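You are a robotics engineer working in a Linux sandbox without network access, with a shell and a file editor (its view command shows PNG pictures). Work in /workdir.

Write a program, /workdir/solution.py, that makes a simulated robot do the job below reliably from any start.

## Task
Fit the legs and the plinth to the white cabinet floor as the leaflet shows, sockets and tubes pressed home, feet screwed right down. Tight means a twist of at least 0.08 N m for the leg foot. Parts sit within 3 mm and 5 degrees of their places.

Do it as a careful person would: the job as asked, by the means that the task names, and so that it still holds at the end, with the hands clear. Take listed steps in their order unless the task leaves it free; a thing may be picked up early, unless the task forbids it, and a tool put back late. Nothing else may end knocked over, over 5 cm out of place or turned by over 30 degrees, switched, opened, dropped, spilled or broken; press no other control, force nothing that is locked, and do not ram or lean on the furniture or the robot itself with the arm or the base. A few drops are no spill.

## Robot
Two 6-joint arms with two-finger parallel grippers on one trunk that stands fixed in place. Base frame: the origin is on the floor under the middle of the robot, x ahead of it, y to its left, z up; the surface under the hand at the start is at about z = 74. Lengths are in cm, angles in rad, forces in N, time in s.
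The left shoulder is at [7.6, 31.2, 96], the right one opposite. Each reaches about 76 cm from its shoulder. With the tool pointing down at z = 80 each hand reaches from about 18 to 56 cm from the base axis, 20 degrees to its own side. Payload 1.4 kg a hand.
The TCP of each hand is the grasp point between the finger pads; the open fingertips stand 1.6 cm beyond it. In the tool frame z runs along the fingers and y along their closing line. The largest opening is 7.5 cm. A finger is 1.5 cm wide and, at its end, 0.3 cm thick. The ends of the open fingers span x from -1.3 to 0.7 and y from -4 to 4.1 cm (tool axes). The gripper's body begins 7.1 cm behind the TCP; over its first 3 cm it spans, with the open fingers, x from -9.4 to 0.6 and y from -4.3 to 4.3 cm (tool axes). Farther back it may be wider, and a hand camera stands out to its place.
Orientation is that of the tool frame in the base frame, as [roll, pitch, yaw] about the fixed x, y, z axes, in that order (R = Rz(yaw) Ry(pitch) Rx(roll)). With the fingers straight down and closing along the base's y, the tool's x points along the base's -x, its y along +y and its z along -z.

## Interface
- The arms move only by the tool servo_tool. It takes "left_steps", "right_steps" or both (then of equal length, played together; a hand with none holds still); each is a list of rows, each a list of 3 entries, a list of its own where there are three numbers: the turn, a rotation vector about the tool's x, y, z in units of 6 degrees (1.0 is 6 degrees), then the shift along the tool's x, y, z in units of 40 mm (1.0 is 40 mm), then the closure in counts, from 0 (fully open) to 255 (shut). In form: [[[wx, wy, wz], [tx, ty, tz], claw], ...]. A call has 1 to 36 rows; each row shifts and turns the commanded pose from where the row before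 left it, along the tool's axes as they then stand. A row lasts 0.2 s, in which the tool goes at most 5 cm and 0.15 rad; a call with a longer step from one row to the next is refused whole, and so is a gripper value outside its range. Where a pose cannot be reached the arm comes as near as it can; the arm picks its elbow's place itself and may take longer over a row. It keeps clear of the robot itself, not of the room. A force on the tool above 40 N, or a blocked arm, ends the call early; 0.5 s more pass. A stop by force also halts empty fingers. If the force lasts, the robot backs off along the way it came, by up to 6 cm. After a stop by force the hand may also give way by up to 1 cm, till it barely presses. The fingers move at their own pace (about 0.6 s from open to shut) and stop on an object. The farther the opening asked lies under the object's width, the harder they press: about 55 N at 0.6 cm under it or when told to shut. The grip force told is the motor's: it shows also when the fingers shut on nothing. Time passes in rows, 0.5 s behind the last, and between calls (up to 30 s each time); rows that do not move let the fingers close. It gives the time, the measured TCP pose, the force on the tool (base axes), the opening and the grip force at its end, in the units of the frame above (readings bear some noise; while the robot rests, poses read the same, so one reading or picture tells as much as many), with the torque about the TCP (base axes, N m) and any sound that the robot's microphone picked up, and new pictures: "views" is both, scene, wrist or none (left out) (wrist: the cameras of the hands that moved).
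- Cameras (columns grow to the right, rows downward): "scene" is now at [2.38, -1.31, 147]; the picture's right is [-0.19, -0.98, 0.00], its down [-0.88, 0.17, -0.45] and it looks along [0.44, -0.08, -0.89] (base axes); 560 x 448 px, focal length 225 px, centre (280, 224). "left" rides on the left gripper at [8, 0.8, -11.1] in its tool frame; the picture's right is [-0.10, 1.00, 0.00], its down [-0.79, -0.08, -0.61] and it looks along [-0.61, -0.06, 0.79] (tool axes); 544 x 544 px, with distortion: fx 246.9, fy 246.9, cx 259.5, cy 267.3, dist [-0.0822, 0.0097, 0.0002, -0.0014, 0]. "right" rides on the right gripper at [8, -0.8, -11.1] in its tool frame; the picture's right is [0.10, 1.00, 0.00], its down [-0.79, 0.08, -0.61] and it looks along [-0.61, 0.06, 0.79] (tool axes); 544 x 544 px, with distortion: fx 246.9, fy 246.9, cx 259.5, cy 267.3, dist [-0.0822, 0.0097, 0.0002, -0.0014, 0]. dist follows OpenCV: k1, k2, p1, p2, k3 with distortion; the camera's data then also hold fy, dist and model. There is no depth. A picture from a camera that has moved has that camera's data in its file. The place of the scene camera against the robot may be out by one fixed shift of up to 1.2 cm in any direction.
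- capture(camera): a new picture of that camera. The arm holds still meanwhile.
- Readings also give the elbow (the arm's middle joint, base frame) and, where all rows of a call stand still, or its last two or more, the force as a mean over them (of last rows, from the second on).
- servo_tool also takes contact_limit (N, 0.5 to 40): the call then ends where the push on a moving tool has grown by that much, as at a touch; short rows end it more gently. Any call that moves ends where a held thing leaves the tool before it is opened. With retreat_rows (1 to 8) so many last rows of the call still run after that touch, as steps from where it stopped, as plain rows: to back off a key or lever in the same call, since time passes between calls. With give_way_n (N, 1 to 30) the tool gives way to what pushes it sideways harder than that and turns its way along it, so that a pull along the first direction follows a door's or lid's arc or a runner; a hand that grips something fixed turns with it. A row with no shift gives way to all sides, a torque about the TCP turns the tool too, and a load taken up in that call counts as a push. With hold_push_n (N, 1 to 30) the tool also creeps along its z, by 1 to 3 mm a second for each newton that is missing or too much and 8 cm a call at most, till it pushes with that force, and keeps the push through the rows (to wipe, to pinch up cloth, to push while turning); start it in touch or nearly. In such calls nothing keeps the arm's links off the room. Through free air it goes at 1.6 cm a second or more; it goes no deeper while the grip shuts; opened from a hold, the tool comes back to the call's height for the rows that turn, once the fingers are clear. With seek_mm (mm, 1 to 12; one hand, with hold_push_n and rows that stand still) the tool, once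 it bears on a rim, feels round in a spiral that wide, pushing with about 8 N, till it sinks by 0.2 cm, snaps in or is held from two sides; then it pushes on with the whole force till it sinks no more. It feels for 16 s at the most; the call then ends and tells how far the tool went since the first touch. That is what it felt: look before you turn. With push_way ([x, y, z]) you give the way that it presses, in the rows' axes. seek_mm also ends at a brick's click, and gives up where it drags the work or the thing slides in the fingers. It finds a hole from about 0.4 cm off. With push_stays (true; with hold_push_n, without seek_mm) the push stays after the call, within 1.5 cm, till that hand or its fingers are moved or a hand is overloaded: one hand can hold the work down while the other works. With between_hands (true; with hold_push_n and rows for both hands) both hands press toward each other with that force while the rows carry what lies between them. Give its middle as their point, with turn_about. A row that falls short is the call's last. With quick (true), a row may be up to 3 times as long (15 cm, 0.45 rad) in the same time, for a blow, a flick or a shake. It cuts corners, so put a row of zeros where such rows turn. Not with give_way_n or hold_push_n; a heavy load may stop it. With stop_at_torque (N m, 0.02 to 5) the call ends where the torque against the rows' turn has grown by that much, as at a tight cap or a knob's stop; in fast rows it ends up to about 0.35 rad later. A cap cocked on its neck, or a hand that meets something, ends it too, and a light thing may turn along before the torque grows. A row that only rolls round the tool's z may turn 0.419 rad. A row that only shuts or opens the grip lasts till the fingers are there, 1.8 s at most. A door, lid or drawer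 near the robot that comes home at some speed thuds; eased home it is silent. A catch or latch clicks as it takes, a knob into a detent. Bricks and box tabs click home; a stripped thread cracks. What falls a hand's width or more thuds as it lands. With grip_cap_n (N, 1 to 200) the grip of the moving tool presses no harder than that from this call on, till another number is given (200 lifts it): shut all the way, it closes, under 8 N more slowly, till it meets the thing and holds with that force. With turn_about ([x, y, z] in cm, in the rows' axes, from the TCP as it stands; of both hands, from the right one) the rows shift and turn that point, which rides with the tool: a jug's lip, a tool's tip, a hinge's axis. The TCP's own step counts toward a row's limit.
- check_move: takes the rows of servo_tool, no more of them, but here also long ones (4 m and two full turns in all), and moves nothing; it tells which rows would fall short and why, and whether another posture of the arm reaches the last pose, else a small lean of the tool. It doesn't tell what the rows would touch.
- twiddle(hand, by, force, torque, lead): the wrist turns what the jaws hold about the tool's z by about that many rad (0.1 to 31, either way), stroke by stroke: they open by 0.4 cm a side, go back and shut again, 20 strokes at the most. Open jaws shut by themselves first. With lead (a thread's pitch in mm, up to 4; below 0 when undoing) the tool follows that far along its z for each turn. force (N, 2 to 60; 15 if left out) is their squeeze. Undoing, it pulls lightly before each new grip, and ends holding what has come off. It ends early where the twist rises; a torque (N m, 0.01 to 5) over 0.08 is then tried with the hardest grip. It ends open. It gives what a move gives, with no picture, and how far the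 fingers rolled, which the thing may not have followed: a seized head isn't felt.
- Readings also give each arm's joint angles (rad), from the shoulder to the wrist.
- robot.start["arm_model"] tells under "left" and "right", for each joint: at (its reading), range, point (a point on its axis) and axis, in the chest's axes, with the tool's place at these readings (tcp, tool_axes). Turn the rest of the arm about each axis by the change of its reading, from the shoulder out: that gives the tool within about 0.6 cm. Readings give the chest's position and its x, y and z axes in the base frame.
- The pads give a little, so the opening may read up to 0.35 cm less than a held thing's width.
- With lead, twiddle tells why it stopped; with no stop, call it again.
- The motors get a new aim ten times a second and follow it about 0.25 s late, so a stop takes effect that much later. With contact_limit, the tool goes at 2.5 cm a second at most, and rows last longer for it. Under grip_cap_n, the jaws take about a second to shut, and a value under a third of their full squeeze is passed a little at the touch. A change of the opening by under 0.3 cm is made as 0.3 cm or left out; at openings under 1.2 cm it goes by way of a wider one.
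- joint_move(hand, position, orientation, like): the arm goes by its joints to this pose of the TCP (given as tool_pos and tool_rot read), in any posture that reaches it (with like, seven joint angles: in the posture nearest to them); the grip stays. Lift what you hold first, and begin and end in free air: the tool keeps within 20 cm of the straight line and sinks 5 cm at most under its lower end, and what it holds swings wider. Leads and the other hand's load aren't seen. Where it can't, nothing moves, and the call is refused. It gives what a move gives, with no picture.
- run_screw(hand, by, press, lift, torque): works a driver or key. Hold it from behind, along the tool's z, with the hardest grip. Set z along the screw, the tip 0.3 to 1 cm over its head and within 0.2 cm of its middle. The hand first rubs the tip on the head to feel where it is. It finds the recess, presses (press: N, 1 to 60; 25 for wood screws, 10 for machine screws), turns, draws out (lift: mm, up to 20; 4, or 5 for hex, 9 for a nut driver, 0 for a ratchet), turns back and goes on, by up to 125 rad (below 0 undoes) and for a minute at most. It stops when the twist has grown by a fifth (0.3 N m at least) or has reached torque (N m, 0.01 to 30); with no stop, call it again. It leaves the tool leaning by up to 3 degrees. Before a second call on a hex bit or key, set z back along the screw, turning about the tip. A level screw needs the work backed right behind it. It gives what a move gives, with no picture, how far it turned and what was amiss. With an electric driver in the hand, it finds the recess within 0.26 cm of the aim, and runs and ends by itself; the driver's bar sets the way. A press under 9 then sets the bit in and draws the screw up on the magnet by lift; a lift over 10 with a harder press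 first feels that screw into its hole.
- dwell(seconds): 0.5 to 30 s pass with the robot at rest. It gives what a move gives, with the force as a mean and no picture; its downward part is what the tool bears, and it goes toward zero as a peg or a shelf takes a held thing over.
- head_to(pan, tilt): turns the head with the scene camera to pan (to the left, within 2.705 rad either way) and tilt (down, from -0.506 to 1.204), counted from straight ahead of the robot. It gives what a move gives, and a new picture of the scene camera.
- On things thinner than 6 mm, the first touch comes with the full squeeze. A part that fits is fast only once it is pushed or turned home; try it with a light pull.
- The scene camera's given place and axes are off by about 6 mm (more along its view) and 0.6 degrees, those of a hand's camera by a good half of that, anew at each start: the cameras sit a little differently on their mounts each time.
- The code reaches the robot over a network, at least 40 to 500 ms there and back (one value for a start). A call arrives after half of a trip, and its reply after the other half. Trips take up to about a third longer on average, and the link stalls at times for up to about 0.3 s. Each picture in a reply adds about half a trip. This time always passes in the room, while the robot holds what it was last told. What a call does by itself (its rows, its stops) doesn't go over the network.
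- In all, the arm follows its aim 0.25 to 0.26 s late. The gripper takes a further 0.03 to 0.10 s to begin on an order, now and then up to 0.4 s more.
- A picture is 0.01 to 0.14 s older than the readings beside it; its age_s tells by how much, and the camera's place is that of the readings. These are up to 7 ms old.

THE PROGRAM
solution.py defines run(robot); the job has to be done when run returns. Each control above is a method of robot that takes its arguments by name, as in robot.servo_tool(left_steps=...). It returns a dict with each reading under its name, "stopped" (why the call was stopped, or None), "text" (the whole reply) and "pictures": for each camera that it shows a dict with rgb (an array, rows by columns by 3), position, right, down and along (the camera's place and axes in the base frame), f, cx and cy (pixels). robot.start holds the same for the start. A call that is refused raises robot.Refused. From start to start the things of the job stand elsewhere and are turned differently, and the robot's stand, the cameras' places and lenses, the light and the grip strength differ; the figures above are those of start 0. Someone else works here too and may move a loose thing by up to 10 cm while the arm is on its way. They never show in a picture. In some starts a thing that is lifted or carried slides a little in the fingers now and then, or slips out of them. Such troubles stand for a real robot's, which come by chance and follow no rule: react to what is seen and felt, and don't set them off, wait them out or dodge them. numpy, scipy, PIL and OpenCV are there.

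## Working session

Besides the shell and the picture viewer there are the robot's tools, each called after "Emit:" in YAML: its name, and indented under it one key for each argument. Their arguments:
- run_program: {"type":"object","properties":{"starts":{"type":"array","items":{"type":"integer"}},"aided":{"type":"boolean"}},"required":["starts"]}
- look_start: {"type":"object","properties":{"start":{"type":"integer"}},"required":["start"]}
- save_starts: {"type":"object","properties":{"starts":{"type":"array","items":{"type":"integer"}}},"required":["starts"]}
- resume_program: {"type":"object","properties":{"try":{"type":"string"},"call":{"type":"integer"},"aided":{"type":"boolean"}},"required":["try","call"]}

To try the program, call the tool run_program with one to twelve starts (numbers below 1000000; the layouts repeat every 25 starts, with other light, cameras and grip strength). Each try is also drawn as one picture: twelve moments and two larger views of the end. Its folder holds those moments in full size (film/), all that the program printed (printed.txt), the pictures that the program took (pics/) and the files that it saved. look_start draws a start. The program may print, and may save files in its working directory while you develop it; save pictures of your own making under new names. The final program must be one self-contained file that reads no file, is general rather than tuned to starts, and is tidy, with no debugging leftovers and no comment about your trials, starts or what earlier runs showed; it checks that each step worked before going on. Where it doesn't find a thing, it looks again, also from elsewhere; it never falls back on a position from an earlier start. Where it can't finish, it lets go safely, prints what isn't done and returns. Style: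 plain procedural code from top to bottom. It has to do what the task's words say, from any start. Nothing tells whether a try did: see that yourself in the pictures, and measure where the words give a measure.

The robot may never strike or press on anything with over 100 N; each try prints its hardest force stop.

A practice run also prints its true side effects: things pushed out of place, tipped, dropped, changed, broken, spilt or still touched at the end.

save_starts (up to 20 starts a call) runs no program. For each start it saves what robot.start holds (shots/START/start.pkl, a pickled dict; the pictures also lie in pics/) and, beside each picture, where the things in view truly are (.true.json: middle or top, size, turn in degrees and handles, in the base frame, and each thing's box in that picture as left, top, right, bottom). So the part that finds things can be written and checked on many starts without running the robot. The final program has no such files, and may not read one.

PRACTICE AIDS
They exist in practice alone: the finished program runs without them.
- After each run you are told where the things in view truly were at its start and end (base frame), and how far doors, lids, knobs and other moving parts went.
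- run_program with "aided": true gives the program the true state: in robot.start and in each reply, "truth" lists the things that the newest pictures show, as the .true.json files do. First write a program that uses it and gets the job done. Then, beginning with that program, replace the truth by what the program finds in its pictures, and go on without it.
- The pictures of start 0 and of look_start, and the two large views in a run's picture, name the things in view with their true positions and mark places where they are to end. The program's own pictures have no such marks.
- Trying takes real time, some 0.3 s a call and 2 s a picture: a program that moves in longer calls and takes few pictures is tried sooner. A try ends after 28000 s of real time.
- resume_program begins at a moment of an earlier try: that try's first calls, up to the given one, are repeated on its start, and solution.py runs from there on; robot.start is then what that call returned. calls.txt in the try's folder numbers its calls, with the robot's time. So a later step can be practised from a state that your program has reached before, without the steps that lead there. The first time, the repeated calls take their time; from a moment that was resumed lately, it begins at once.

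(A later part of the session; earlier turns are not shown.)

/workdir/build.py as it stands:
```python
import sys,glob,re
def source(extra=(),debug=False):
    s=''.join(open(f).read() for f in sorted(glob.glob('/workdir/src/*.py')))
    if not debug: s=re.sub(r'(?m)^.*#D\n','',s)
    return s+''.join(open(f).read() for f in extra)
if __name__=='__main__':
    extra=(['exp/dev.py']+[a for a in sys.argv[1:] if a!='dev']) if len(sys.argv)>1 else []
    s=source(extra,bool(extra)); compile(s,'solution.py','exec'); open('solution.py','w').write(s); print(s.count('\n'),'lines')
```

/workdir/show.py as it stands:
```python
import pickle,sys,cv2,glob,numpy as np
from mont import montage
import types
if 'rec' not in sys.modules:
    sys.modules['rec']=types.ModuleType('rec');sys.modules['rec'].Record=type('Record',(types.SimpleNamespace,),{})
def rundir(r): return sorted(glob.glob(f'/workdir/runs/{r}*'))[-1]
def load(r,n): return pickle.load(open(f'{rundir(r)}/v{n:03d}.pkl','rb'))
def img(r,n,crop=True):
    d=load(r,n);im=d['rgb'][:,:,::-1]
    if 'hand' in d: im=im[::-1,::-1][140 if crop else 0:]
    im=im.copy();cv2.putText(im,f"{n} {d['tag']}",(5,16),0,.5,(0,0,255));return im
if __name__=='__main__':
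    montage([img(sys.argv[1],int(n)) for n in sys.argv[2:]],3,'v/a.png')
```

```bash
cd /workdir && cat src/i_look.py src/l_plinth.py
```

```text
# ---------------------------------------------------------------- looking round

def aimed(arm, place, slant=0, sideways=0, roll=0):
    """A tool pose at a place; the fingers slant away from the shoulder (degrees)."""
    out = np.asarray(place) - spot(arm.shoulder)
    return (shift(place) @ turn(Z, np.arctan2(out[..., 1], out[..., 0])) @ turn(Y, -slant * DEG)
            @ turn(X, sideways * DEG) @ turn(Z, roll * DEG) @ DOWN)


def mask_arms(view):
    """Mark the pixels that the arms cover, but for the one that bears the camera."""
    for arm in job.arms:
        if arm is not view.arm:
            points, radii = arm_balls(arm, arm.q[None], arm.opening, bool(arm.load))
            depths = apply(inv(view.pose), points[0])[:, 2]
            for pixel, radius, depth in zip(project(view, points[0]), radii, depths):
                if depth > 5:
                    cv2.circle(view.free, pixel.astype(int).tolist(), int((radius + 2) * view.lens[0, 0] / depth), 0, -1)
    return view


def scene_view():
    for arm in job.arms:
        park(arm)
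    picture = job.robot.capture(camera="scene")["pictures"]["scene"]
    return chart(mask_arms(make_view(picture, job.base @ given_camera(picture))))


def find_work_frame():
    for arm in job.arms:
        follow(arm, swing_path(arm.q, rest_posture(arm)), rest=0)
    for pan, tilt in [(-0.1, 1.05), (0.3, 0.9), (-0.5, 0.9), (0, 1.2)]:
        job.robot.head_to(pan=pan, tilt=tilt)
        job.robot.dwell(seconds=0.5)
        picture = job.robot.capture(camera="scene")["pictures"]["scene"]
        floor = find_floor(make_view(picture, given_camera(picture)))
        if floor is not None:
            job.base = inv(floor)
            for arm in job.arms:
                arm.shoulder = job.base @ arm.root
            return
    raise Setback("the cabinet floor is not in sight")


def calibrate_arm(arm):
    """Look at the floor's holes from several sides, to learn where the hand truly is."""
    side, views = arm.side, []
    for place, slant, sideways, roll in [
            ([-2, 4 * side, 22], 10, 0, 0), ([-4, 0, 16], 20, 15 * side, 60 * side),
            ([-4, 0, 16], 20, -15 * side, -60 * side), ([-4, 6 * side, 14], 40, 0, 0),
            ([0, 0, 26], 5, 0, 0), ([0, -4 * side, 20], 15, 0, 30), ([-2, 0, 18], 15, 0, -30)]:
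        postures = posture(arm, aimed(arm, place, slant + np.arange(0, 40, 3), sideways, roll))
        postures = postures[~np.isnan(postures[:, 0])]
        if len(postures) and len(views) < 4:
            follow(arm, swing_path(arm.q, postures[0]), picture=True)
            view = hand_view(arm)
            if view.holes:
                views.append(chart(mask_arms(view)))
    follow(arm, swing_path(arm.q, raised(arm, arm.q, 22, 4)), rest=0)
    follow(arm, swing_path(arm.q, rest_posture(arm)), rest=0)
    if len(views) < 2:
        raise Setback(f"the {arm.name} hand's camera does not find the floor's holes")
    return views


def outlooks(arm):
    """Postures, new ones each time and clear of all that is known, from which the hand's camera sees the table."""
    bearing, out, height, slant, roll = job.dice.uniform([-1.1, 24, 8, -20, -80], [1.1, 68, 25, 45, 80], (4000, 5)).T
    places = np.c_[spot(arm.shoulder)[:2] + np.c_[np.cos(bearing), np.sin(bearing)] * out[:, None], height]
    postures = posture(arm, aimed(arm, places, slant, 0, roll), 0.2)
    postures = postures[~np.isnan(postures[:, 0])]
    return postures[arm_gaps(arm, postures, 7.5, job.things + job.bench).min(0) > 3]


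def sight_worth(view, pose, points, normals, near):
    """How well a camera at a pose sees small faces that should be seen from this near."""
    way = spot(pose) - points
    facing = np.sum(unit(way) * normals, 1)
    worth = np.clip((1.4 * facing - 0.4) * (near / norm(way, axis=1)) ** 2, 0, 0.6)
    return worth * (sample(view.free, project(view, points + 2 * np.array([X, -X, Y, -Y])[:, None], pose)).min(0) > 0.99)


def look_at(points, normals, near, views, most):
    """Add views from the hands till the points are seen well, each from two sides."""
    def seen(view, pose):
        stand_in = Record(**{**vars(view), "pose": pose})
        return sight_worth(view, pose, points, normals, near) * in_sight(stand_in, points, small)

    small = [thing for thing in job.things if thing.kind is not PLINTH and thing.seat is None]
    need = np.maximum(1 - sum(seen(view, view.pose) for view in views), np.zeros(len(points)))
    options = [Record(arm=arm, q=q, pose=tool_pose(arm, q) @ arm.mount, checked=False)
               for arm in job.arms if not arm.load for q in outlooks(arm)]
    worth = np.array([sight_worth(option.arm.sample_view, option.pose, points, normals, near) for option in options])
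    eyes, chosen = np.array([spot(option.pose) for option in options]), []
    while len(chosen) < most:
        gains = np.minimum(worth, need) @ need
        best = options[gains.argmax()]
        if gains.max() < 0.1 + 0.008 * len(points):
            break
        if best.checked:
            chosen.append(best)
            need = np.maximum(need - worth[gains.argmax()], 0)
            worth[norm(eyes - spot(best.pose), axis=1) < 7] = 0
        else:
            best.checked = True
            worth[gains.argmax()] = seen(best.arm.sample_view, best.pose)
    for option in sorted(chosen, key=lambda option: (option.arm.side, -option.arm.side * option.q[0])):
        option.arm.claw = 0
        travel(option.arm, tool_pose(option.arm, option.q), picture=True)
        views.append(chart(mask_arms(hand_view(option.arm))))


def survey(views, centre=(0, 0, 0), radius=np.inf):
    """Find the loose parts round a place anew, with a closer look at what is in doubt."""
    def within(points):
        return norm((points - centre)[..., :2], axis=-1) < radius

    grid = MAP[::15, ::15][job.table_top[::15, ::15]] + 0.5 * Z
    in_reach = np.min([norm(grid - spot(arm.shoulder), axis=1) for arm in job.arms], 0) < 80
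    look_at(grid[in_reach & within(grid) & (grid[:, 0] < 32) & (abs(grid[:, 1]) < 58)], Z, min(2 * radius, 32), views, 9)
    stale = [thing for kind in SMALL_PARTS for thing in loose(kind) if within(middle(thing))]
    job.things = [thing for thing in job.things if thing not in stale]
    kept = loose(TUBE)
    faces = [(place, Z) for place in find_parts(views, job.table_top & widened(within(MAP), 2), strict=True)]
    region = np.any([norm(MAP - place, axis=2) < 5 for place, _ in faces], 0)
    for tube in (tube for tube in loose(TUBE) if tube not in kept):
        judge_mouth(tube, views)
        if tube.mouth < 1:
            ends = [(spot(tube.pose), -tube.pose[:3, 2]), (spot(tube.pose, TUBE.height * Z), tube.pose[:3, 2])]
            faces.append(max(ends, key=lambda end: end[1] @ (Z - X)))
    if faces:
        print('  closer', np.array(faces)[:, 0].round().astype(int).tolist())  #D
        known, count = loose(TUBE), len(views)
        look_at(*np.swapaxes(faces, 0, 1), 18, views, 7)
        find_parts(views, region)
        for tube in loose(TUBE):
            judge_mouth(tube, views[count:] if tube in known else views)
    survey_note()  #D


def missing(kind):
    return sum(thing.kind is kind for thing in job.things) < kind.count


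def loose(kind):
    return [thing for thing in job.things if thing.kind is kind and thing.seat is None]


def first_look():
    job.things, job.bench = [], []
    find_work_frame()
    views = [scene_view()]
    dump(views[0])  #D
    for arm in job.arms:
        views += calibrate_arm(arm)
        arm.sample_view = Record(**{key: vars(views[-1])[key] for key in ("free", "lens", "dist")})
    find_bench(views)
    pose = find_plinth(views)
    if pose is not None:
        job.things.append(make_thing(PLINTH, pose))
        job.bench.append(make_thing(RACK, pose))
    survey(views)


def cover(view, thing):
    """How well a thing's silhouette is filled with a part's colours, from -1 to 1."""
    signs = part_signs(view, [thing])[silhouette(view, thing.kind.shape, thing.pose) > 0]
    return signs.sum() / (abs(signs).sum() + 10)


def close_look(arm, thing):
    """Set a loose part's pose right from above it. Tells whether all is about as it was planned."""
    view = chart(hand_view(arm))
    tilts = 4 * (thing.kind is FOOT)
    pose, share = fit(view, thing.kind, thing.pose, spread([0.35, 0.35, 0.01], [tilts, tilts, 6]), [thing])
    change, thing.pose = step_to(thing.pose, pose), pose
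    print(f'  close v{DEV.n - 1} {share:.2f} cover {cover(view, thing):.2f} cal {view.holes} {view.share:.2f} {view.chi:.0f}', mmdeg(change), versus(thing.kind, pose))  #D
    if share < 0.35 or (thing.kind is not PLINTH and share + 0.3 * cover(view, thing) < 0.45):
        raise Setback(f"the {thing.kind.name} is not where it was")
    known = len(job.things)
    find_parts([view], norm(MAP - middle(thing), axis=2) < 9, strict=True)
    turned = thing.kind is TUBE and judge_mouth(thing, [view])
    return len(job.things) == known and not turned and norm(change[:3]) < 0.8 and norm(change[3:]) < 7 * DEG


def look_in_hand(arm):
    """See how the load sits in the fingers; it may have slid."""
    view, kind = hand_view(arm), arm.load.kind
    axes = np.kron(np.eye(2), view.tool[:3, :3].T)
    pose = view.tool @ arm.grip
    spin = spread([0, 0, 0], [0, 0, 3]) @ np.kron(np.eye(2), pose[:3, :3].T)
    still = fit(view, kind, pose, np.r_[spread([0.1, 0.1, 0.1], [0, 0, 0]), spin], [arm.load])
    slid = fit(view, kind, pose, np.r_[spread([0.35, 0.06, 0.35], [1, 6, 0]) @ axes, 2 * spin], [arm.load])
    print(f'  in hand v{DEV.n - 1} cal {view.holes} {view.share:.2f} {view.chi:.0f} still {still[1]:.2f}', mmdeg(step_to(pose, still[0])), versus(kind, still[0]), f'slid {slid[1]:.2f}', mmdeg(step_to(pose, slid[0])), versus(kind, slid[0]))  #D
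    pose, share = slid if slid[1] > still[1] + 0.07 else still
    if share > 0.3:
        arm.grip = inv(view.tool) @ pose
    return view


# ---------------------------------------------------------------- the plinth
# One hand can't hold the plinth upright as far out as its place. So it is first stood between
# the legs; there each hand forks one end, and they press toward each other.

PLINTH_SEAT = shift([8.55, 0, PLINTH.home])
PLINTH_STANDS = shift([[x, 0, FLOOR_TOP] for x in (-3, -2, -1)])
LEG_HEIGHT = FOOT.home + FOOT.height - FLOOR_TOP


def plan_fork(arm, plinth):
    """Choose the grip and the opening of a hand that forks its end of the plinth.

    One fingertip lies on the plinth's back, the other finger on the front edge of its end.
    """
    heading, slant = (a.ravel() * DEG for a in np.meshgrid(np.arange(30, 51, 5), np.arange(45, 76, 5)))
    depth = (PLINTH.high[0] * np.sin(heading) + 1.0) / np.cos(heading)
    openings = PLINTH.high[0] * np.cos(heading) + depth * np.sin(heading)
    grasps = (shift(np.outer(arm.side * (15 - depth), Y) + 7 * Z) @ turn(Z, arm.side * (heading - 90 * DEG))
              @ shift(np.outer(arm.side * openings / 2, Y)) @ turn(Y, -slant) @ DOWN @ shift([0.85, 0, -1.6]))
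    places = np.array([plinth.pose, shift(X) @ PLINTH_SEAT, PLINTH_SEAT])
    costs = strain(arm, places[:, None] @ grasps, LEG_HEIGHT + 1.5).mean(0) + (heading / (20 * DEG)) ** 2
    for place in places[::2]:
        costs = with_crowding(costs, arm, place @ grasps, openings + 0.8, all_but(plinth))
    if np.isinf(costs.min()):
        raise Setback(f"the {arm.name} hand can't reach the end of the plinth")
    print(f'  fork {arm.name} {heading[costs.argmin()] / DEG:.0f} {slant[costs.argmin()] / DEG:.0f} cost {costs.min():.1f}')  #D
    arm.grip, arm.fork = inv(grasps[costs.argmin()]), openings[costs.argmin()]


def clamp(shares):
    """Let the hands press toward each other and bear the plinth's weight, by one share a row."""
    moves = {arm: [] for arm in job.arms}
    for arm, share in product(job.arms, shares):
        arm.thrust = share * (PLINTH.weight / 2 * Z - 7 * arm.side * Y)
        arm.effort = effort_for(arm, arm.q, 0)
        moves[arm].append(motor_command(arm, arm.q, np.zeros(6), arm.effort))
    play(moves)


def fork_misses(pose):
    """By how much each end of the plinth misses a pose; it lies the deeper in a fork the wider that is."""
    return np.array([step_to(pose @ inv(arm.grip), tool_pose(arm))[:3] + 2 * arm.side * (arm.opening - arm.fork) * Y
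                     for arm in job.arms])


def bear(plinth, pose, rows, free=True):
    """Carry the plinth between both hands straight to a pose; gives by how much each end misses it.

    What the joints fall short by in free air is added to later commands.
    """
    poses = nudged(plinth.pose, np.outer(np.r_[0, eased(rows)], step_to(plinth.pose, pose)))
    paths = {arm: posture(arm, poses @ inv(arm.grip), -0.1) for arm in job.arms}
    if any(np.isnan(path).any() for path in paths.values()):
        raise Setback("a pose is out of reach")
    play({arm: path_commands(arm, path, 1)[0] + arm.trim for arm, path in paths.items()})
    plinth.pose, misses = pose, fork_misses(pose)
    plinth_note(plinth, pose, misses)  #D
    if misses[1, 1] - misses[0, 1] > 1.5:
        job.things.remove(plinth)
        raise Setback("the plinth slipped from the hands")
    for arm, path in paths.items():
        arm.trim += 0.7 * free * (path[-1] - arm.q)
    return misses


def centre_plinth(plinth):
    for _ in range(6):
        if abs(fork_misses(plinth.pose)[:, 1].mean()) > 0.1:
            bear(plinth, plinth.pose, 1)


def hook_on(plinth):
    """Draw the plinth's back against the tabs and let its slots down on them; tells whether they went on."""
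    above = shift((PLINTH.entry + 0.6) * Z) @ PLINTH_SEAT
    for aside, pull in [(0, 0.15), (0, 0.35), (0.2, 0.25), (-0.2, 0.25), (0.4, 0.25), (-0.4, 0.25), (0, 0.55)]:
        for ahead, rows in [(1.0, 10), (0.7, 2), (0.4, 2)]:
            bear(plinth, shift([ahead, aside, ahead]) @ above, rows)
        centre_plinth(plinth)
        bear(plinth, shift([-pull, aside, 0]) @ above, 4, free=False)
        if bear(plinth, shift([-pull, aside, -1.6]) @ above, 7, free=False)[:, 2].max() < 0.55:
            bear(plinth, shift(0.5 * Z) @ PLINTH_SEAT, 5)
            centre_plinth(plinth)
            return bear(plinth, shift(-0.4 * Z) @ PLINTH_SEAT, 5, free=False)[:, 2].max() < 1.5
    return False


def hang_plinth(plinth):
    for arm in sorted(job.arms, key=parked):
        plan_fork(arm, plinth)
        arm.claw = closure(arm.fork + 1.5)
        follow(arm, route(arm, posture(arm, shift(HOVER * Z) @ plinth.pose @ inv(arm.grip), 0)), picture=True)
        close_look(arm, plinth)
    stand = plinth.pose
    for arm in job.arms:
        land(arm, stand @ inv(arm.grip), 0)
        arm.trim = np.zeros(6)
    for arm in job.arms:
        arm.claw = closure(arm.fork)
    clamp([0, 0, 0, 0.2, 0.4, 0.6, 0.8, 1, 1])
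    plinth_note(plinth, stand, fork_misses(stand))  #D
    give = np.clip(np.diff(fork_misses(stand)[:, 1]) / 2, -0.7, 0.7)
    for arm in job.arms:
        arm.grip = arm.grip @ shift(arm.side * give * Y)
    way = [shift((LEG_HEIGHT + 1.5) * Z) @ pose for pose in (stand, shift(X) @ PLINTH_SEAT)]
    for pose in way:
        bear(plinth, pose, 16)
    hooked = hook_on(plinth)
    for pose in [] if hooked else way[::-1] + [stand]:
        bear(plinth, pose, 16)
    clamp([0.7, 0.4, 0.1, 0, 0])
    for arm in job.arms:
        arm.claw = closure(arm.fork + 0.8)
    clamp([0, 0, 0])
    fits = []
    for arm in job.arms:
        follow(arm, upward_path(arm, HOVER), picture=True)
        fits.append(fit(hand_view(arm), PLINTH, plinth.pose, spread([0.3, 0.2, 0.3], [1, 2, 1]), [plinth]))
        print(f'  SET plinth {hooked} v{DEV.n - 1} {fits[-1][1]:.2f}', mmdeg(step_to(PLINTH_SEAT, fits[-1][0])), versus(PLINTH, PLINTH_SEAT))  #D
    for arm, (pose, share) in zip(job.arms, fits):
        slot = [0, 10.5 * arm.side, 4]
        if share < 0.35 or abs(spot(pose, slot) - spot(PLINTH_SEAT, slot))[::2].max() > 0.4:
            raise Setback("the plinth's slots are not on the tabs")
    plinth.seat, plinth.fast, plinth.pose = 0, True, PLINTH_SEAT


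def fit_plinth():
    if not any(abs(middle(plinth)[:2]).max() < 12 for plinth in loose(PLINTH)):
        put_down(*bring(PLINTH, PLINTH_STANDS))
    hang_plinth(loose(PLINTH)[0])
```

```bash
cd /workdir && cat exp/dev.py lg.sh sb.sh off.py && ls runs | tail -15 && ls runs/024_start2 | head -8
```

```text
# ======== dev harness
import pickle, time, os, sys, types
sys.modules['rec'] = types.ModuleType('rec'); sys.modules['rec'].Record = Record; Record.__module__ = 'rec'
np.set_printoptions(precision=2, suppress=True, linewidth=200)
DEV = SimpleNamespace(all={}, stats=[], n=0, tag='', truth=[], F=None, clock=0, calls=0, pics=False)
class Spy:
    def __init__(s, r):
        s.r = r; s.start = r.start; s.Refused = r.Refused; s.note(r.start)
    def note(s, out):
        if 'clock' in out: DEV.clock = out['clock']
        if out.get('truth') is not None:
            DEV.truth = out['truth']
            for t in DEV.truth: DEV.all[t['name'], tuple(t['centre'])] = t
            for t in DEV.truth:
                if DEV.F is None and t['name'] == 'plinth board': DEV.F = np.array([t['centre'][0] + .5, t['centre'][1] + 41.6, 74])
    def __getattr__(s, k):
        f = getattr(s.r, k)
        def g(**kw):
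            DEV.calls += 1
            out = f(**kw); s.note(out)
            for key in out:
                if 'sound' in key or 'heard' in key: out[key] in ('snap',None) or print(f'      {key}: {out[key]}')
            return out
        return g
def truth(name):
    return [(np.array(t['centre']) - DEV.F, t['yaw'], t['tilt']) for t in DEV.truth if name in t['name']]
def near_truth(name, p):
    L = truth(name)
    return min(L, key=lambda t: norm(t[0] - p)) if L else None
class Light(pickle.Pickler):
    def reducer_override(s, o):
        if isinstance(o, Record) and hasattr(o, 'edges') and o.name != 'table': return Record, (), dict(name=o.name)
        return NotImplemented
def dump(view):
    d = dict(rgb=view.rgb.astype(np.uint8), pose=view.pose, lens=view.lens, dist=view.dist, tag=DEV.tag, truth=DEV.truth, F=DEV.F, call=DEV.calls)
    if view.arm: d.update(hand=view.arm.name, tool=view.tool, opening=view.arm.opening, holes=view.holes)
    d['job'] = {k: v for k, v in vars(job).items() if k != 'robot'}
    keep = [a.reply for a in job.arms]
    for a in job.arms: a.reply = {k: v for k, v in a.reply.items() if k != 'pictures'}
    for a in job.arms:
        if hasattr(a, 'sample_view'): a.sample_view.free = a.sample_view.free.astype(np.uint8)
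    Light(open(f'v{DEV.n:03d}.pkl', 'wb')).dump(d); view.n = DEV.n; DEV.n += 1
    for a, r in zip(job.arms, keep): a.reply = r
_hand_view = hand_view
def hand_view(arm):
    v = _hand_view(arm); dump(v); return v
import builtins
_log = []
def print(*a):
    if not _log: _log.append(open('log.txt', 'w'))
    builtins.print(f'{DEV.calls:4d} {DEV.clock:4.0f}', *a, file=_log[0], flush=True)
def restore(robot, run, n):
    import glob
    d = pickle.load(open(sorted(glob.glob(f'/workdir/runs/{run}*'))[-1] + f'/v{n:03d}.pkl', 'rb'))
    DEV.F = d['F']; DEV.calls = d['call']; DEV.n = n + 1
    vars(job).update(d['job']); job.robot = Spy(robot)
    return rekind()
def rekind():
    kinds = {k.name: k for k in globals().values() if isinstance(k, SimpleNamespace) and hasattr(k, 'edges')}
    for t in job.things + job.bench + [a.load for a in job.arms if a.load]: t.kind = kinds.get(t.kind.name, t.kind)
    return job.arms
KINDS = {k.name: k for k in (SOCKET, TUBE, CLIP, FOOT, PLINTH)}
def true_thing(t, F):
    k = KINDS[t['name']]; c = np.array(t['centre']) - F; yaw = t['yaw']; tilt = t['tilt']
    if k is TUBE and tilt > 45: yaw += 180
    if k is CLIP: yaw += 90
    if k is PLINTH: yaw += 90
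    return make_thing(k, shift(c) @ turn(Z, yaw * DEG) @ turn(Y, (tilt if tilt > 8 else 0) * DEG) @ shift(-k.middle))
def true_bench(F):
    return [make_thing(k, np.eye(4)) for k in (make_kind('table',[box((-22,48),(-65,65),(-3,0))],gap=4), FLOOR, STOPS)] + [make_thing(TRUNK, shift(-F)),make_thing(BLOCK,shift([-8,-28.5,0])),make_thing(RACK,shift([-.5,-41.15,0])@turn(Z,-90*DEG))]
def true_goals(kind, leg):
    if kind is PLINTH: return shift([8.6, 0, kind.home])[None]
    return shift(LEGS[leg] + kind.home * Z) @ turn(Z, np.arange(kind.symmetry) * 2 * np.pi / kind.symmetry)
def mmdeg(d): return '[%s | %s]' % (' '.join('%.1f' % x for x in d[:3] * 10), ' '.join('%.1f' % x for x in d[3:] / DEG))
def versus(kind, P):
    c = spot(P, kind.middle); t = near_truth(kind.name, c) if DEV.F is not None else None
    return '' if t is None else '<%s y%.0f t%.0f/%.0f>' % (' '.join('%.1f' % x for x in (c - t[0]) * 10), t[1], t[2], lean(P) / DEG)
def guess_note(found, peak, best, others, strict):
    c = spot(best.pose, best.kind.middle)
    if not DEV.all: return
    t = min(DEV.all.values(), key=lambda t: norm(t['centre'] - DEV.F - c)); d = c - t['centre'] + DEV.F
    good = t['name'] == best.kind.name and norm(d) < 1 and (abs(lean(best.pose) / DEG - t['tilt']) < 20 or best.kind is TUBE)
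    DEV.stats.append((good, best.kind.name, best.merit, best.edges, best.area, others[0].merit))
    if good != found and (found or not strict): print('   guess BAD', found, c.round(), t['name'], t['tilt'], d.round(1), 'pk%.2f' % peak, ' | '.join('%s%.0f %.0f/%.0f e%.0f' % (g.kind.name.split()[1], lean(g.pose) / DEG, g.merit, g.area, g.edges) for g in [best] + others[:2]))
def true_mouth(P):
    c = spot(P, TUBE.middle); L = [t for t in DEV.all.values() if t['name'] == 'leg tube']
    if not L: return 0
    t = min(L, key=lambda t: norm(t['centre'] - DEV.F - c))
    return np.sign(true_thing(t, DEV.F).pose[:3, 2] @ P[:3, 2])
def mouth_note(view, pose):
    u, f, d = view.uneven; del view.uneven
    open('mouth.txt', 'a').write('%d %.3f %.2f %.0f %d %.0f %.0f\n' % (true_mouth(pose) * np.sign(f), u, abs(f), d, getattr(view, 'n', -1), *spot(pose, TUBE.middle)[:2]))
def survey_note():
    print('SURVEY v%d' % (DEV.n - 1), [len(loose(k)) for k in SMALL_PARTS + [PLINTH]], 'mouth', np.array([t.mouth * (true_mouth(t.pose) or 1) for t in loose(TUBE)]), [(b.kind.name[:3], *spot(b.pose)[:2].round().tolist()) for b in job.bench[4:]], job.bench[0].kind.low[:2])
_tr = []
def trace(arm, rows):
    if not _tr: _tr.append(open('trace.pk', 'wb'))
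    r = arm.reply
    pickle.dump(dict(call=DEV.calls, t=DEV.clock, hand=arm.name, commands=np.array([q for _, q in rows]), claw=arm.claw, motor=arm.motor, q=arm.q, effort=arm.effort, lag=arm.lag, tool=tool_pose(arm), opening=arm.opening, text=r['text'], force=r[arm.name + '_force'], moment=r[arm.name + '_moment'], grip=r[arm.name + '_grip_force'], truth=r.get('truth'), by=[f.name for f in __import__('traceback').extract_stack()[-7:-2]]), _tr[0]); _tr[0].flush()
def plinth_note(plinth, pose, misses):
    s = ''
    if DEV.pics:
        play({a: [a.command] for a in job.arms}, True)
        for a in job.arms:
            v = make_view(a.reply['pictures'][a.name], camera_pose(a, a.errors)); v.arm, v.tool, v.holes = a, tool_pose(a), 0; dump(v)
        s = versus(PLINTH, pose) + f' v{DEV.n - 1}'
    print('    bear', spot(pose), (misses * 10).round(1).tolist(), [a.opening for a in job.arms], [a.reply[a.name + '_force'] for a in job.arms], s)
def route_note(arm, goal, detour, best, opening):
    if len(detour) > 2:
        th = job.things + job.bench; s = ''
        if best[1] is not None:
            g = arm_gaps(arm, best[1], opening, th, bool(arm.load)); p = spot(tool_pose(arm, best[1]))
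            w = np.minimum(*(g[:, [e]] + 0.2 * norm(p - p[e], axis=1) for e in (0, -1))); d = g - np.minimum(w - .2, 2); i, j = np.unravel_index(d.argmin(), d.shape)
            s = '%s gap %.1f at %d/%d' % (th[i].kind.name, g[i, j], j, len(p))
        print('  DETOUR', arm.name, '%.1f' % best[0], s, spot(tool_pose(arm)).round(), spot(tool_pose(arm, goal)).round(), arm.q.round(1), goal.round(1))
_run = run
def run(robot):
    try: _run(robot)
    except Exception: print(__import__('traceback').format_exc()[-1500:])
#!/bin/bash
# lg.sh RUN from to : log lines between calls
awk -v a=$2 -v b=$3 '$1>=a && $1<=b' runs/$1/log.txt | sed -E 's/ +/ /g; s/-0\.0\b/0/g; s/\b0\.0\b/0/g; s/; the commanded.*//; s/Setback with/SB/' | cut -c1-${W:-170} | grep -vE "${X:-^$}"
#!/bin/bash
# setbacks of a run, condensed
for d in `ls -d runs/$1* | sort -V`; do echo "== $d"; [ -f $d/log.txt ] && grep -E "Setback|Not done|All parts|Error|SURVEY v[0-9]{1,2} " $d/log.txt | sed -E 's/Setback with (leg |plinth )?//; s/; the commanded.*//; s/a move was stopped: //; s/(SURVEY.*\]) \[\(.*/\1/; s/(Not done: [^,]*).*/\1/' | uniq -c -f2 | sed -E 's/^ +1 /  /; s/ +/ /g' | cut -c1-${W:-150}; done
import build,pickle,json,time,sys,glob
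from show import load,rundir,img,montage
import builtins
exec(build.source(['exp/dev.py'],True));print=builtins.print
job.bench=[];np.set_printoptions(precision=2,suppress=True,linewidth=200)
def getview(r,n,state=True):
    d=load(r,n);K=d['lens'];v=make_view(dict(rgb=d['rgb'],f=K[0,0],cx=K[0,2],cy=K[1,2],dist=d['dist']),d['pose']);v.d=d;v.n=n
    if state:
        vars(job).update(d['job']);DEV.F=d['F'];DEV.truth=d['truth'];rekind()
        for t in DEV.truth: DEV.all[t['name'], tuple(t['centre'])] = t
    if 'hand' in d: v.arm=[a for a in d['job']['arms'] if a.name==d['hand']][0];v.tool=d['tool'];v.holes=d['holes'];'mask_hand' in globals() and mask_hand(v)
    return v
def zoom(v,c,half=3.5,N=400,gamma=.7):
    o=spot(v.pose);z=unit(np.array(c,float)-o);x=unit(np.cross(z,Z+1e-3*X));y=np.cross(z,x)
    w=SimpleNamespace(pose=frame(x,y,z,o),dist=np.zeros(5));f=N/2/half*norm(c-o);w.lens=np.array([[f,0,N/2],[0,f,N/2],[0,0,1]])
    g=(np.arange(N)-N/2)/f;P=o+10*(z+g[None,:,None]*x+g[:,None,None]*y)
    im=cv2.remap(v.rgb,project(v,P).astype(np.float32),None,cv2.INTER_CUBIC);lo,hi=np.percentile(im,[.5,99.9])
    w.im=np.ascontiguousarray((np.clip((im-lo*.9)/(hi-lo*.9),0,1)**gamma*255).astype(np.uint8)[:,:,::-1]);return w
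def dots(w,P,col=(0,0,255)):
    for u in project(w,np.array(P,float).reshape(-1,3)): cv2.circle(w.im,tuple((np.clip(u,-1e4,1e4)*16).astype(int).tolist()),12,col,-1,cv2.LINE_AA,4)
def ortho(v,z,x0,x1,y0,y1,ppc,grid=5):
    xs=np.arange(x1,x0,-1/ppc);ys=np.arange(y1,y0,-1/ppc)
    im=sample(v.rgb,project(v,plane_grid(xs,ys,z)));im=np.ascontiguousarray(((im/255).clip(0,1)**.75*255).astype(np.uint8)[:,:,::-1])
    for x in np.arange(np.ceil(x0/grid)*grid,x1,grid):
        cv2.putText(im,'%g'%x,(0,int((x1-x)*ppc)+4),0,.35,(255,0,0))
        for y in np.arange(np.ceil(y0/grid)*grid,y1,grid): cv2.circle(im,(int(round((y1-y)*ppc)),int(round((x1-x)*ppc))),1,(0,0,255),-1)
    for y in np.arange(np.ceil(y0/grid)*grid,y1,grid): cv2.putText(im,'%g'%y,(int((y1-y)*ppc)-10,10),0,.35,(255,0,0))
    return im

def draw(w,kind,T,col=(0,0,255)): dots(w,apply(T,outline(kind,spot(inv(T),spot(w.pose)))[:,:3]),col)

def gettrace(r):
    f=open(rundir(r)+'/trace.pk','rb');L=[]
    while True:
        try: L.append(SimpleNamespace(**pickle.load(f)))
        except EOFError: return L
022_start2
022_start3
023_start3
024_start0
024_start1
024_start11
024_start13
024_start16
024_start19
024_start2
024_start3
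024_start4
024_start5
024_start7
024_start9
calls.txt
film
film.png
log.txt
mouth.txt
pics
printed.txt
solution.py
```

```bash
cd /workdir && ./sb.sh 024 | head -150; du -sh runs; df -h /workdir | tail -1
```

```text
== runs/024_start0
== runs/024_start1
== runs/024_start2
 28 117 SURVEY v17 [4, 4, 2, 4, 1] mouth [2.52 2.05 2.64 3.1 ]
 262 852 SURVEY v55 [0, 0, 1, 4, 1] mouth []
 4 317 1037 foot 1: out of reach
 587 2095 board 1: stopped in row 5 (right hand): the held thing left the tool
 2 592 2106 board 1: the plinth board is not where it was
 7 608 2164 board 1: there is no plinth board that can be taken
 635 2262 Not done: plinth board 1
== runs/024_start3
 30 143 SURVEY v19 [4, 4, 2, 4, 1] mouth [4.76 3.38 0.99 2.2 ]
 385 1257 foot 3: the fingers missed the leg foot
 390 1272 SURVEY v86 [0, 0, 0, 2, 1] mouth []
 453 1522 foot 4: the fingers missed the leg foot
 471 1651 foot 4: there is no leg foot that can be taken
 494 1844 foot 4: the fingers missed the leg foot
 517 1954 foot 4: stopped in row 1 (right hand): the force on the tool passed its limit at 50 N (the readings are from after the stop)
 2 520 1962 foot 4: the leg foot is not where it was
 4 537 2036 foot 4: there is no leg foot that can be taken
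 594 2533 Not done: leg foot 4
== runs/024_start4
== runs/024_start5
== runs/024_start7
 33 156 SURVEY v20 [4, 4, 2, 4, 1] mouth [1.29 1.24 0.3 1.62]
 195 612 SURVEY v52 [0, 2, 2, 4, 1] mouth [ 1.16 -0.79]
 3 196 621 tube 3: the leg tube is not where it was
 221 740 SURVEY v66 [0, 2, 2, 4, 1] mouth [0. 0.38]
 233 815 SURVEY v74 [0, 1, 2, 4, 1] mouth [0.]
 246 876 SURVEY v82 [0, 2, 2, 4, 1] mouth [ 0.65 -1.17]
 258 944 SURVEY v88 [0, 2, 2, 4, 1] mouth [0.65 1.04]
 267 983 SURVEY v93 [0, 1, 2, 4, 1] mouth [0.96]
 3 279 1058 tube 3: the leg tube is not where it was
 2 359 1424 tube 3: a pose is out of reach
 424 1727 tube 3: the leg tube is not where it was
 442 1810 tube 3: a pose is out of reach
 446 1816 Setback in clearing the hands: out of reach
 449 1826 Not done: leg tube 3
== runs/024_start9
 32 169 SURVEY v19 [4, 4, 2, 4, 1] mouth [ 2.07 -0.15 4.95 8.28]
 3 34 185 socket 1: the leg socket is not where it was
 62 312 SURVEY v35 [4, 4, 2, 4, 1] mouth [ 3.2 -1.97 1.49 2.12]
 267 824 tube 3: the leg tube does not go onto its seat
 2 306 940 tube 3: the leg tube has not gone home
 364 1072 tube 4: the leg tube has not gone home
 3 368 1084 tube 4: the leg tube is upside down
 2 396 1160 tube 4: the leg tube has not gone home
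 2 414 1197 tube 4: the leg tube is upside down
 2 437 1257 tube 4: the leg tube has not gone home
 454 1296 Not done: leg tube 4
== runs/024_start11
 29 151 SURVEY v18 [4, 4, 2, 4, 1] mouth [1.61 1.82 1.96 0.76]
 80 283 socket 2: the leg socket does not sit on its seat
 82 288 socket 2: out of reach
 88 308 SURVEY v29 [3, 4, 2, 4, 1] mouth [1.61 1.82 1.96 0.76]
 100 338 socket 2: stopped in row 3 (left hand): the arm was blocked
 102 341 socket 2: stopped in row 2 (left hand): the force on the tool passed its limit at 40 N (the readings are from after the stop)
 104 344 socket 2: stopped in row 3 (left hand): the arm was blocked
 106 346 socket 2: stopped in row 2 (left hand): the force on the tool passed its limit at 40 N (the readings are from after the stop)
 130 454 SURVEY v47 [3, 4, 2, 4, 1] mouth [1.65 1.81 1.72 0.62]
 157 517 socket 2: a pose is out of reach
 174 571 socket 2: stopped in row 8 (left hand): the force on the tool passed its limit at 40 N (the readings are from after the stop)
 3 241 738 tube 1: the leg tube is not where it was
 267 856 SURVEY v84 [0, 4, 2, 4, 1] mouth [1.7 2.18 0.43 2.77]
 276 898 SURVEY v89 [0, 4, 2, 4, 1] mouth [ 1.7 2.18 0.43 -2.66]
 287 947 SURVEY v95 [0, 4, 2, 4, 1] mouth [ 1.7 2.18 -5.02 1.65]
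 309 1036 tube 1: the leg tube is not where it was
 312 1041 tube 1: stopped in row 6 (left hand): the force on the tool passed its limit at 42 N (the readings are from after the stop)
 315 1046 tube 1: stopped in row 5 (left hand): the force on the tool passed its limit at 40 N (the readings are from after the stop)
 318 1051 tube 1: stopped in row 6 (left hand): the force on the tool passed its limit at 40 N (the readings are from after the stop)
 321 1055 tube 1: stopped in row 5 (left hand): the force on the tool passed its limit at 51 N (the readings are from after the stop)
 325 1068 tube 1: stopped in row 18 (left hand): the arm was blocked (hand on something outside)
 328 1073 tube 1: stopped in row 5 (left hand): the force on the tool passed its limit at 40 N (the readings are from after the stop)
 2 331 1078 Setback in clearing the hands: stopped in row 5 (left hand): the force on the tool passed its limit at 40 N (the readings are from after t
 337 1087 Setback in clearing the hands: stopped in row 4 (left hand): the force on the tool passed its limit at 44 N (the readings are from after the
 337 1087 Not done: leg tube 1
== runs/024_start13
 31 181 SURVEY v18 [4, 4, 2, 4, 1] mouth [1.21 3.99 2.9 6.3 ]
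 158 547 tube 3: stopped in row 8 (left hand): the arm was blocked
 9 161 552 tube 3: stopped in row 3 (left hand): the arm was blocked
 3 188 595 Setback in clearing the hands: stopped in row 3 (left hand): the arm was blocked
 194 604 Not done: leg tube 3
== runs/024_start16
 29 120 SURVEY v18 [4, 4, 2, 4, 1] mouth [ 0.5 1.03 -0. 4.58]
 110 378 tube 1: there is no leg tube that can be taken
 150 520 SURVEY v43 [0, 3, 2, 4, 1] mouth [1.03 2.88 1.05]
 3 175 593 tube 3: there is no leg tube that can be taken
 195 690 SURVEY v59 [0, 2, 2, 4, 1] mouth [1.1 4.28]
 3 195 690 tube 3: there is no leg tube that can be taken
 215 776 SURVEY v70 [0, 2, 2, 4, 1] mouth [1.06 4.5 ]
 3 215 776 tube 3: there is no leg tube that can be taken
 235 868 SURVEY v81 [0, 2, 2, 4, 1] mouth [1.22 4.38]
 235 868 tube 3: there is no leg tube that can be taken
 238 878 Not done: leg tube 3
== runs/024_start19
 33 162 SURVEY v20 [4, 3, 2, 4, 1] mouth [3.07 0.89 1.46]
 162 578 SURVEY v46 [0, 3, 2, 4, 1] mouth [ 2.21 0.56 -1.17]
 205 723 SURVEY v59 [0, 2, 2, 4, 1] mouth [ 0.56 -1.99]
 216 775 SURVEY v66 [0, 2, 2, 4, 1] mouth [0.56 2.83]
 227 822 SURVEY v72 [0, 2, 2, 4, 1] mouth [ 0.56 -5.14]
 237 867 SURVEY v77 [0, 2, 2, 4, 1] mouth [ 0.56 -2.21]
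 247 908 SURVEY v82 [0, 2, 2, 4, 1] mouth [ 0.56 -3.53]
 257 957 SURVEY v87 [0, 2, 2, 4, 1] mouth [0.56 3.13]
 258 963 tube 3: a pose is out of reach
 271 1013 SURVEY v94 [0, 2, 2, 4, 1] mouth [ 0.56 -3.71]
 272 1023 tube 3: the leg tube is not where it was
 275 1027 tube 3: stopped in row 3 (left hand): the arm was blocked
 2 306 1181 tube 3: a pose is out of reach
 321 1245 tube 3: the leg tube is not where it was
 2 408 1572 tube 3: the leg tube has not gone home
 10 511 1991 tube 4: there is no leg tube that can be taken
 580 2296 Not done: leg tube 4
6.1G	runs
/dev/vda        252G  8.2G   73G  11% /
```

```bash
cd /workdir && W=200 ./lg.sh 024_start9 28 70; echo ......; X='land|N \[' ./lg.sh 024_start9 150 454
```

```text
 32 169 SURVEY v19 [4, 4, 2, 4, 1] mouth [ 2.07 -0.15 4.95 8.28] [('blo', -8.0, -29.0), ('lea', 22.0, 9.0), ('rac', 0, -42.0)] [-21.01 -65.54]
 32 169 take leg socket [-11. 27. 2.] right slant 0 moves 1 cost 8
 34 185 close v20 0.08 cover -0.97 cal 0 0.96 0 [1.7 4.1 0 | 0 0 -8.2] <46.7 56.1 -0.7 y-163 t0/0>
 34 185 SB leg socket 1: the leg socket is not where it was
 36 189 take leg socket [-11. 28. 2.] right slant 0 moves 1 cost 8
 38 199 close v21 0.05 cover -0.98 cal 3 0.98 1 [-0.2 -1.7 0 | 0 0 -0.6] <46.6 54.4 -0.7 y-163 t0/0>
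 38 199 SB leg socket 1: the leg socket is not where it was
 40 203 take leg socket [-11. 28. 2.] right slant 5 moves 1 cost 8
 41 209 close v22 0.07 cover -0.97 cal 2 0.98 2 [0.8 -1.0 0 | 0 0 0] <47.4 53.4 -0.7 y-163 t0/0>
 41 209 SB leg socket 1: the leg socket is not where it was
 55 266 closer [[-8, 53, 2], [7, 34, 2]]
 62 312 SURVEY v35 [4, 4, 2, 4, 1] mouth [ 3.2 -1.97 1.49 2.12] [('blo', -8.0, -29.0), ('lea', 22.0, 9.0), ('rac', 0, -42.0)] [-21.01 -65.54]
 62 312 take leg socket [-16. 22. 2.] right slant 0 moves 1 cost 8
 64 325 close v36 0.69 cover 0.95 cal 2 0.98 0 [1.4 -0.1 0 | 0 0 0.2] <0.4 -0.1 -0.8 y-163 t0/0>
 67 332 shut 3.87 [0.2 -1.1 0.9 | -0.3 0 -0.1]
 70 344 in hand v37 cal 4 0.94 1 still 0.78 [0 -0.7 -0.5 | 0 0 0.2] <0.3 -0.4 -0.6 y0 t1/0> slid 0.79 [0 -0.7 -0.6 | 0.4 0.2 0.2] <0.3 -0.4 -0.7 y0 t1/0>
 70 344 hover slant 0 v37 q [ 0.04 0.6 0.18 0.83 -0.02 1.83]
......
 155 581 SET leg tube 1 fast True v55 0.87 [0 -0.1 -0.7 | 0.1 -0.3 0] <0 0 0 y87 t0/0>
 155 581 take leg tube [ 9. 38. 2.] right slant 50 moves 1 cost 11
 159 604 close v56 0.40 cover 0.37 cal 0 0.00 0 [0.2 0.7 -0.2 | 0 0 0.3] <0.4 1.6 -0.2 y-116 t90/90>
 162 611 shut 3.09 [-1.3 -1.6 -2.7 | -0.5 0.3 0]
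 165 623 in hand v57 cal 0 0.85 2 still 0.57 [0.4 0.8 -1.1 | 0 0 0] <-0.1 0.5 -2.8 y-105 t180/0> slid 0.62 [0 -0.1 -2.1 | -0.7 0.3 0] <-0.2 0.1 -3.9 y-105 t180/1>
 165 623 hover slant 40 v57 q [-0.34 0.14 0.84 0.69 0.69 1.41]
 182 657 in hand v58 cal 0 0.85 3 still 0.53 [-0.6 -0.1 0.6 | 0 0 0] <0 -0.3 -2.0 y-105 t180/1> slid 0.54 [0 0.6 1.1 | 0.5 -0.5 -0.4] <0.3 0 -1.6 y-105 t180/1>
 199 691 in hand v59 cal 0 0.84 3 still 0.57 [0.1 0.2 0 | 0 0 0] <-0.2 -0.2 -2.0 y-105 t180/1> slid 0.58 [0.2 0.6 0 | 0.3 -0.1 0] <-0.1 0 -2.0 y-105 t180/1>
 216 724 in hand v60 cal 0 0.84 2 still 0.49 [0.2 -0.4 0.9 | 0 0 0] <0.4 -0.4 -1.7 y-105 t180/1> slid 0.62 [0.1 0 3.3 | 0.6 0 0.2] <0.4 -0.5 0.7 y-105 t180/2>
 233 758 in hand v61 cal 0 0.85 1 still 0.64 [-0.1 0.3 0.2 | 0 0 0] <-0.4 0.4 0.8 y-106 t178/2> slid 0.64 [0 0.1 0.4 | -0.1 -0.1 -0.1] <-0.4 0.3 1.0 y-106 t178/1>
 250 790 in hand v62 cal 0 0.85 1 still 0.61 [0.1 0.3 -0.6 | 0 0 0] <-0.2 0.8 0.4 y-106 t177/1> slid 0.62 [0 0.3 -1.5 | -0.2 0 -0.1] <-0.3 0.9 -0.6 y-106 t177/1>
 267 824 in hand v63 cal 0 0.85 0 still 0.60 [0 -0.1 0.3 | 0 0 0] <0.5 0.9 0.7 y-106 t176/1> slid 0.62 [0 0 -4.3 | -0.7 0.3 0] <0.6 1.5 -4.0 y-106 t176/1>
 267 824 SB leg tube 3: the leg tube does not go onto its seat
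 269 833 in hand v64 cal 0 0.72 4 still 0.52 [1.4 -0.7 -0.1 | 0 0 0] <-0.5 -1.3 -2.0 y155 t85/91> slid 0.60 [4.2 -2.5 0 | -0.1 -0.4 0.2] <2.2 -3.2 -2.1 y155 t85/91>
 275 853 SET leg tube 2 fast False v66 0.28 [-1.1 -0.1 15.5 | 0.1 2.8 0.5] <-66.0 -107.0 30.0 y-120 t90/0>
 275 853 take leg tube [-5. 50. 2.] left slant 35 moves 1 cost 11
 277 865 close v67 0.74 cover 0.93 cal 0 0.00 0 [0 2.7 0 | 0 0 1.7] <-0.9 1.7 -0.1 y-42 t90/90>
 280 872 shut 3.12 [-0.1 0.8 -0.7 | 0.2 -0.1 0]
 283 886 in hand v68 cal 0 0.83 3 still 0.77 [0.4 -1.3 -1.3 | 0 0 -0.1] <0.4 0 -0.5 y104 t0/0> slid 0.78 [0.5 -1.4 -1.4 | 0.3 0 2.2] <0.4 -0.4 -0.5 y104 t0/0>
 283 886 hover slant 55 v68 q [-1.11 0.76 -0.04 -0.12 -0.18 0.09]
 292 904 SET leg tube 2 fast True v69 0.84 [-0.5 -0.2 3.1 | 1.7 0.8 0] <0 0 0 y105 t0/0>
 296 922 tips slant 0 mouth 3.4
 306 940 SET leg tube 2 fast False v71 0.73 [0.4 0.3 -1.9 | -0.5 -0.1 -0.2] <0 0 0 y105 t0/0>
 306 940 SB leg tube 3: the leg tube has not gone home
 310 950 tips slant 0 mouth 3.4
 320 968 SET leg tube 2 fast False v73 0.81 [0 0.2 -1.6 | -0.2 0.3 0.2] <0 0 0 y105 t0/0>
 320 968 SB leg tube 3: the leg tube has not gone home
 324 977 tips slant 0 mouth 3.4
 334 995 SET leg tube 2 fast True v75 0.75 [0 0.2 -1.0 | 0.2 0.1 0] <0 0 0 y105 t0/0>
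 334 995 take leg tube [-2. 0. 3.] left slant 55 moves 1 cost 12
 337 1009 close v76 0.73 cover 0.06 cal 0 0.80 2 [-0.1 -0.1 -0.1 | 0 0 0.2] <3.8 -2.2 -0.1 y-120 t90/90>
 340 1016 shut 3.07 [-0.1 0.5 -1.3 | 0.3 0.1 0]
 343 1028 in hand v77 cal 0 0.87 3 still 0.70 [0.4 0.5 0 | 0 0 0] <-0.5 -0.6 -4.0 y-158 t179/0> slid 0.70 [0.2 0.1 0 | -0.2 0.2 -0.1] <-0.7 -0.7 -4.0 y-158 t179/0>
 343 1028 hover slant 35 v77 q [-1.24 0.73 -0.12 1.09 0.58 1.32]
 349 1038 stopped
 351 1042 SET leg tube 3 fast False v78 0.55 [0 0 -2.8 | 0.1 -0.1 0] <0 -1.0 0 y-158 t180/0>
 354 1054 tips slant 0 mouth 3.4
 364 1072 SET leg tube 3 fast False v80 0.69 [-0.2 0.3 -2.0 | 0.4 -0.4 0] <0 0 0 y-159 t180/0>
 364 1072 SB leg tube 4: the leg tube has not gone home
 368 1084 SB leg tube 4: the leg tube is upside down
 372 1098 SET leg tube 3 fast False v83 0.73 [0.1 0.1 -3.0 | 0.1 -0.4 -0.1] <0 0 0 y-159 t180/0>
 374 1103 SB leg tube 4: the leg tube is upside down
 378 1116 SET leg tube 3 fast False v86 0.73 [-0.1 0.1 -3.1 | 0 0 0] <0 0 0 y-159 t180/0>
 380 1121 SB leg tube 4: the leg tube is upside down
 384 1134 SET leg tube 3 fast False v89 0.72 [0 -0.2 -2.2 | 0.4 0 0] <0 -1.0 0 y-159 t180/0>
 386 1142 tips slant 0 mouth 0.1
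 396 1160 SET leg tube 3 fast False v91 0.73 [0 -0.1 -2.0 | 0.1 -0.4 -0.1] <0 0 0 y-159 t180/0>
 396 1160 SB leg tube 4: the leg tube has not gone home
 400 1169 tips slant 10 mouth 3.0
 410 1187 SET leg tube 3 fast False v93 0.69 [-0.3 0.1 -1.8 | 0.6 -0.2 -0.2] <0 0 0 y-158 t180/0>
 410 1187 SB leg tube 4: the leg tube has not gone home
 414 1197 SB leg tube 4: the leg tube is upside down
 418 1210 SET leg tube 3 fast False v96 0.74 [-0.1 0 -2.8 | -0.1 0 0] <0 0 0 y-158 t180/0>
 420 1215 SB leg tube 4: the leg tube is upside down
 424 1225 SET leg tube 3 fast False v99 0.71 [0.1 -0.2 -2.9 | 0 -0.3 -0.1] <0 0 0 y-158 t180/0>
 427 1239 tips slant 0 mouth 0
 437 1257 SET leg tube 3 fast False v101 0.69 [0.2 -0.2 -3.7 | 0 -0.2 0] <0 0 0 y-158 t180/0>
 437 1257 SB leg tube 4: the leg tube has not gone home
 441 1267 tips slant 0 mouth 2.9
 451 1285 SET leg tube 3 fast False v103 0.67 [0 0 -3.8 | 0.1 -0.1 0] <0 0 0 y-158 t180/0>
 451 1285 SB leg tube 4: the leg tube has not gone home
 454 1296 Not done: leg tube 4, plinth clip 1, plinth clip 2, leg foot 1, leg foot 2, leg foot 3, leg foot 4, plinth board 1
```

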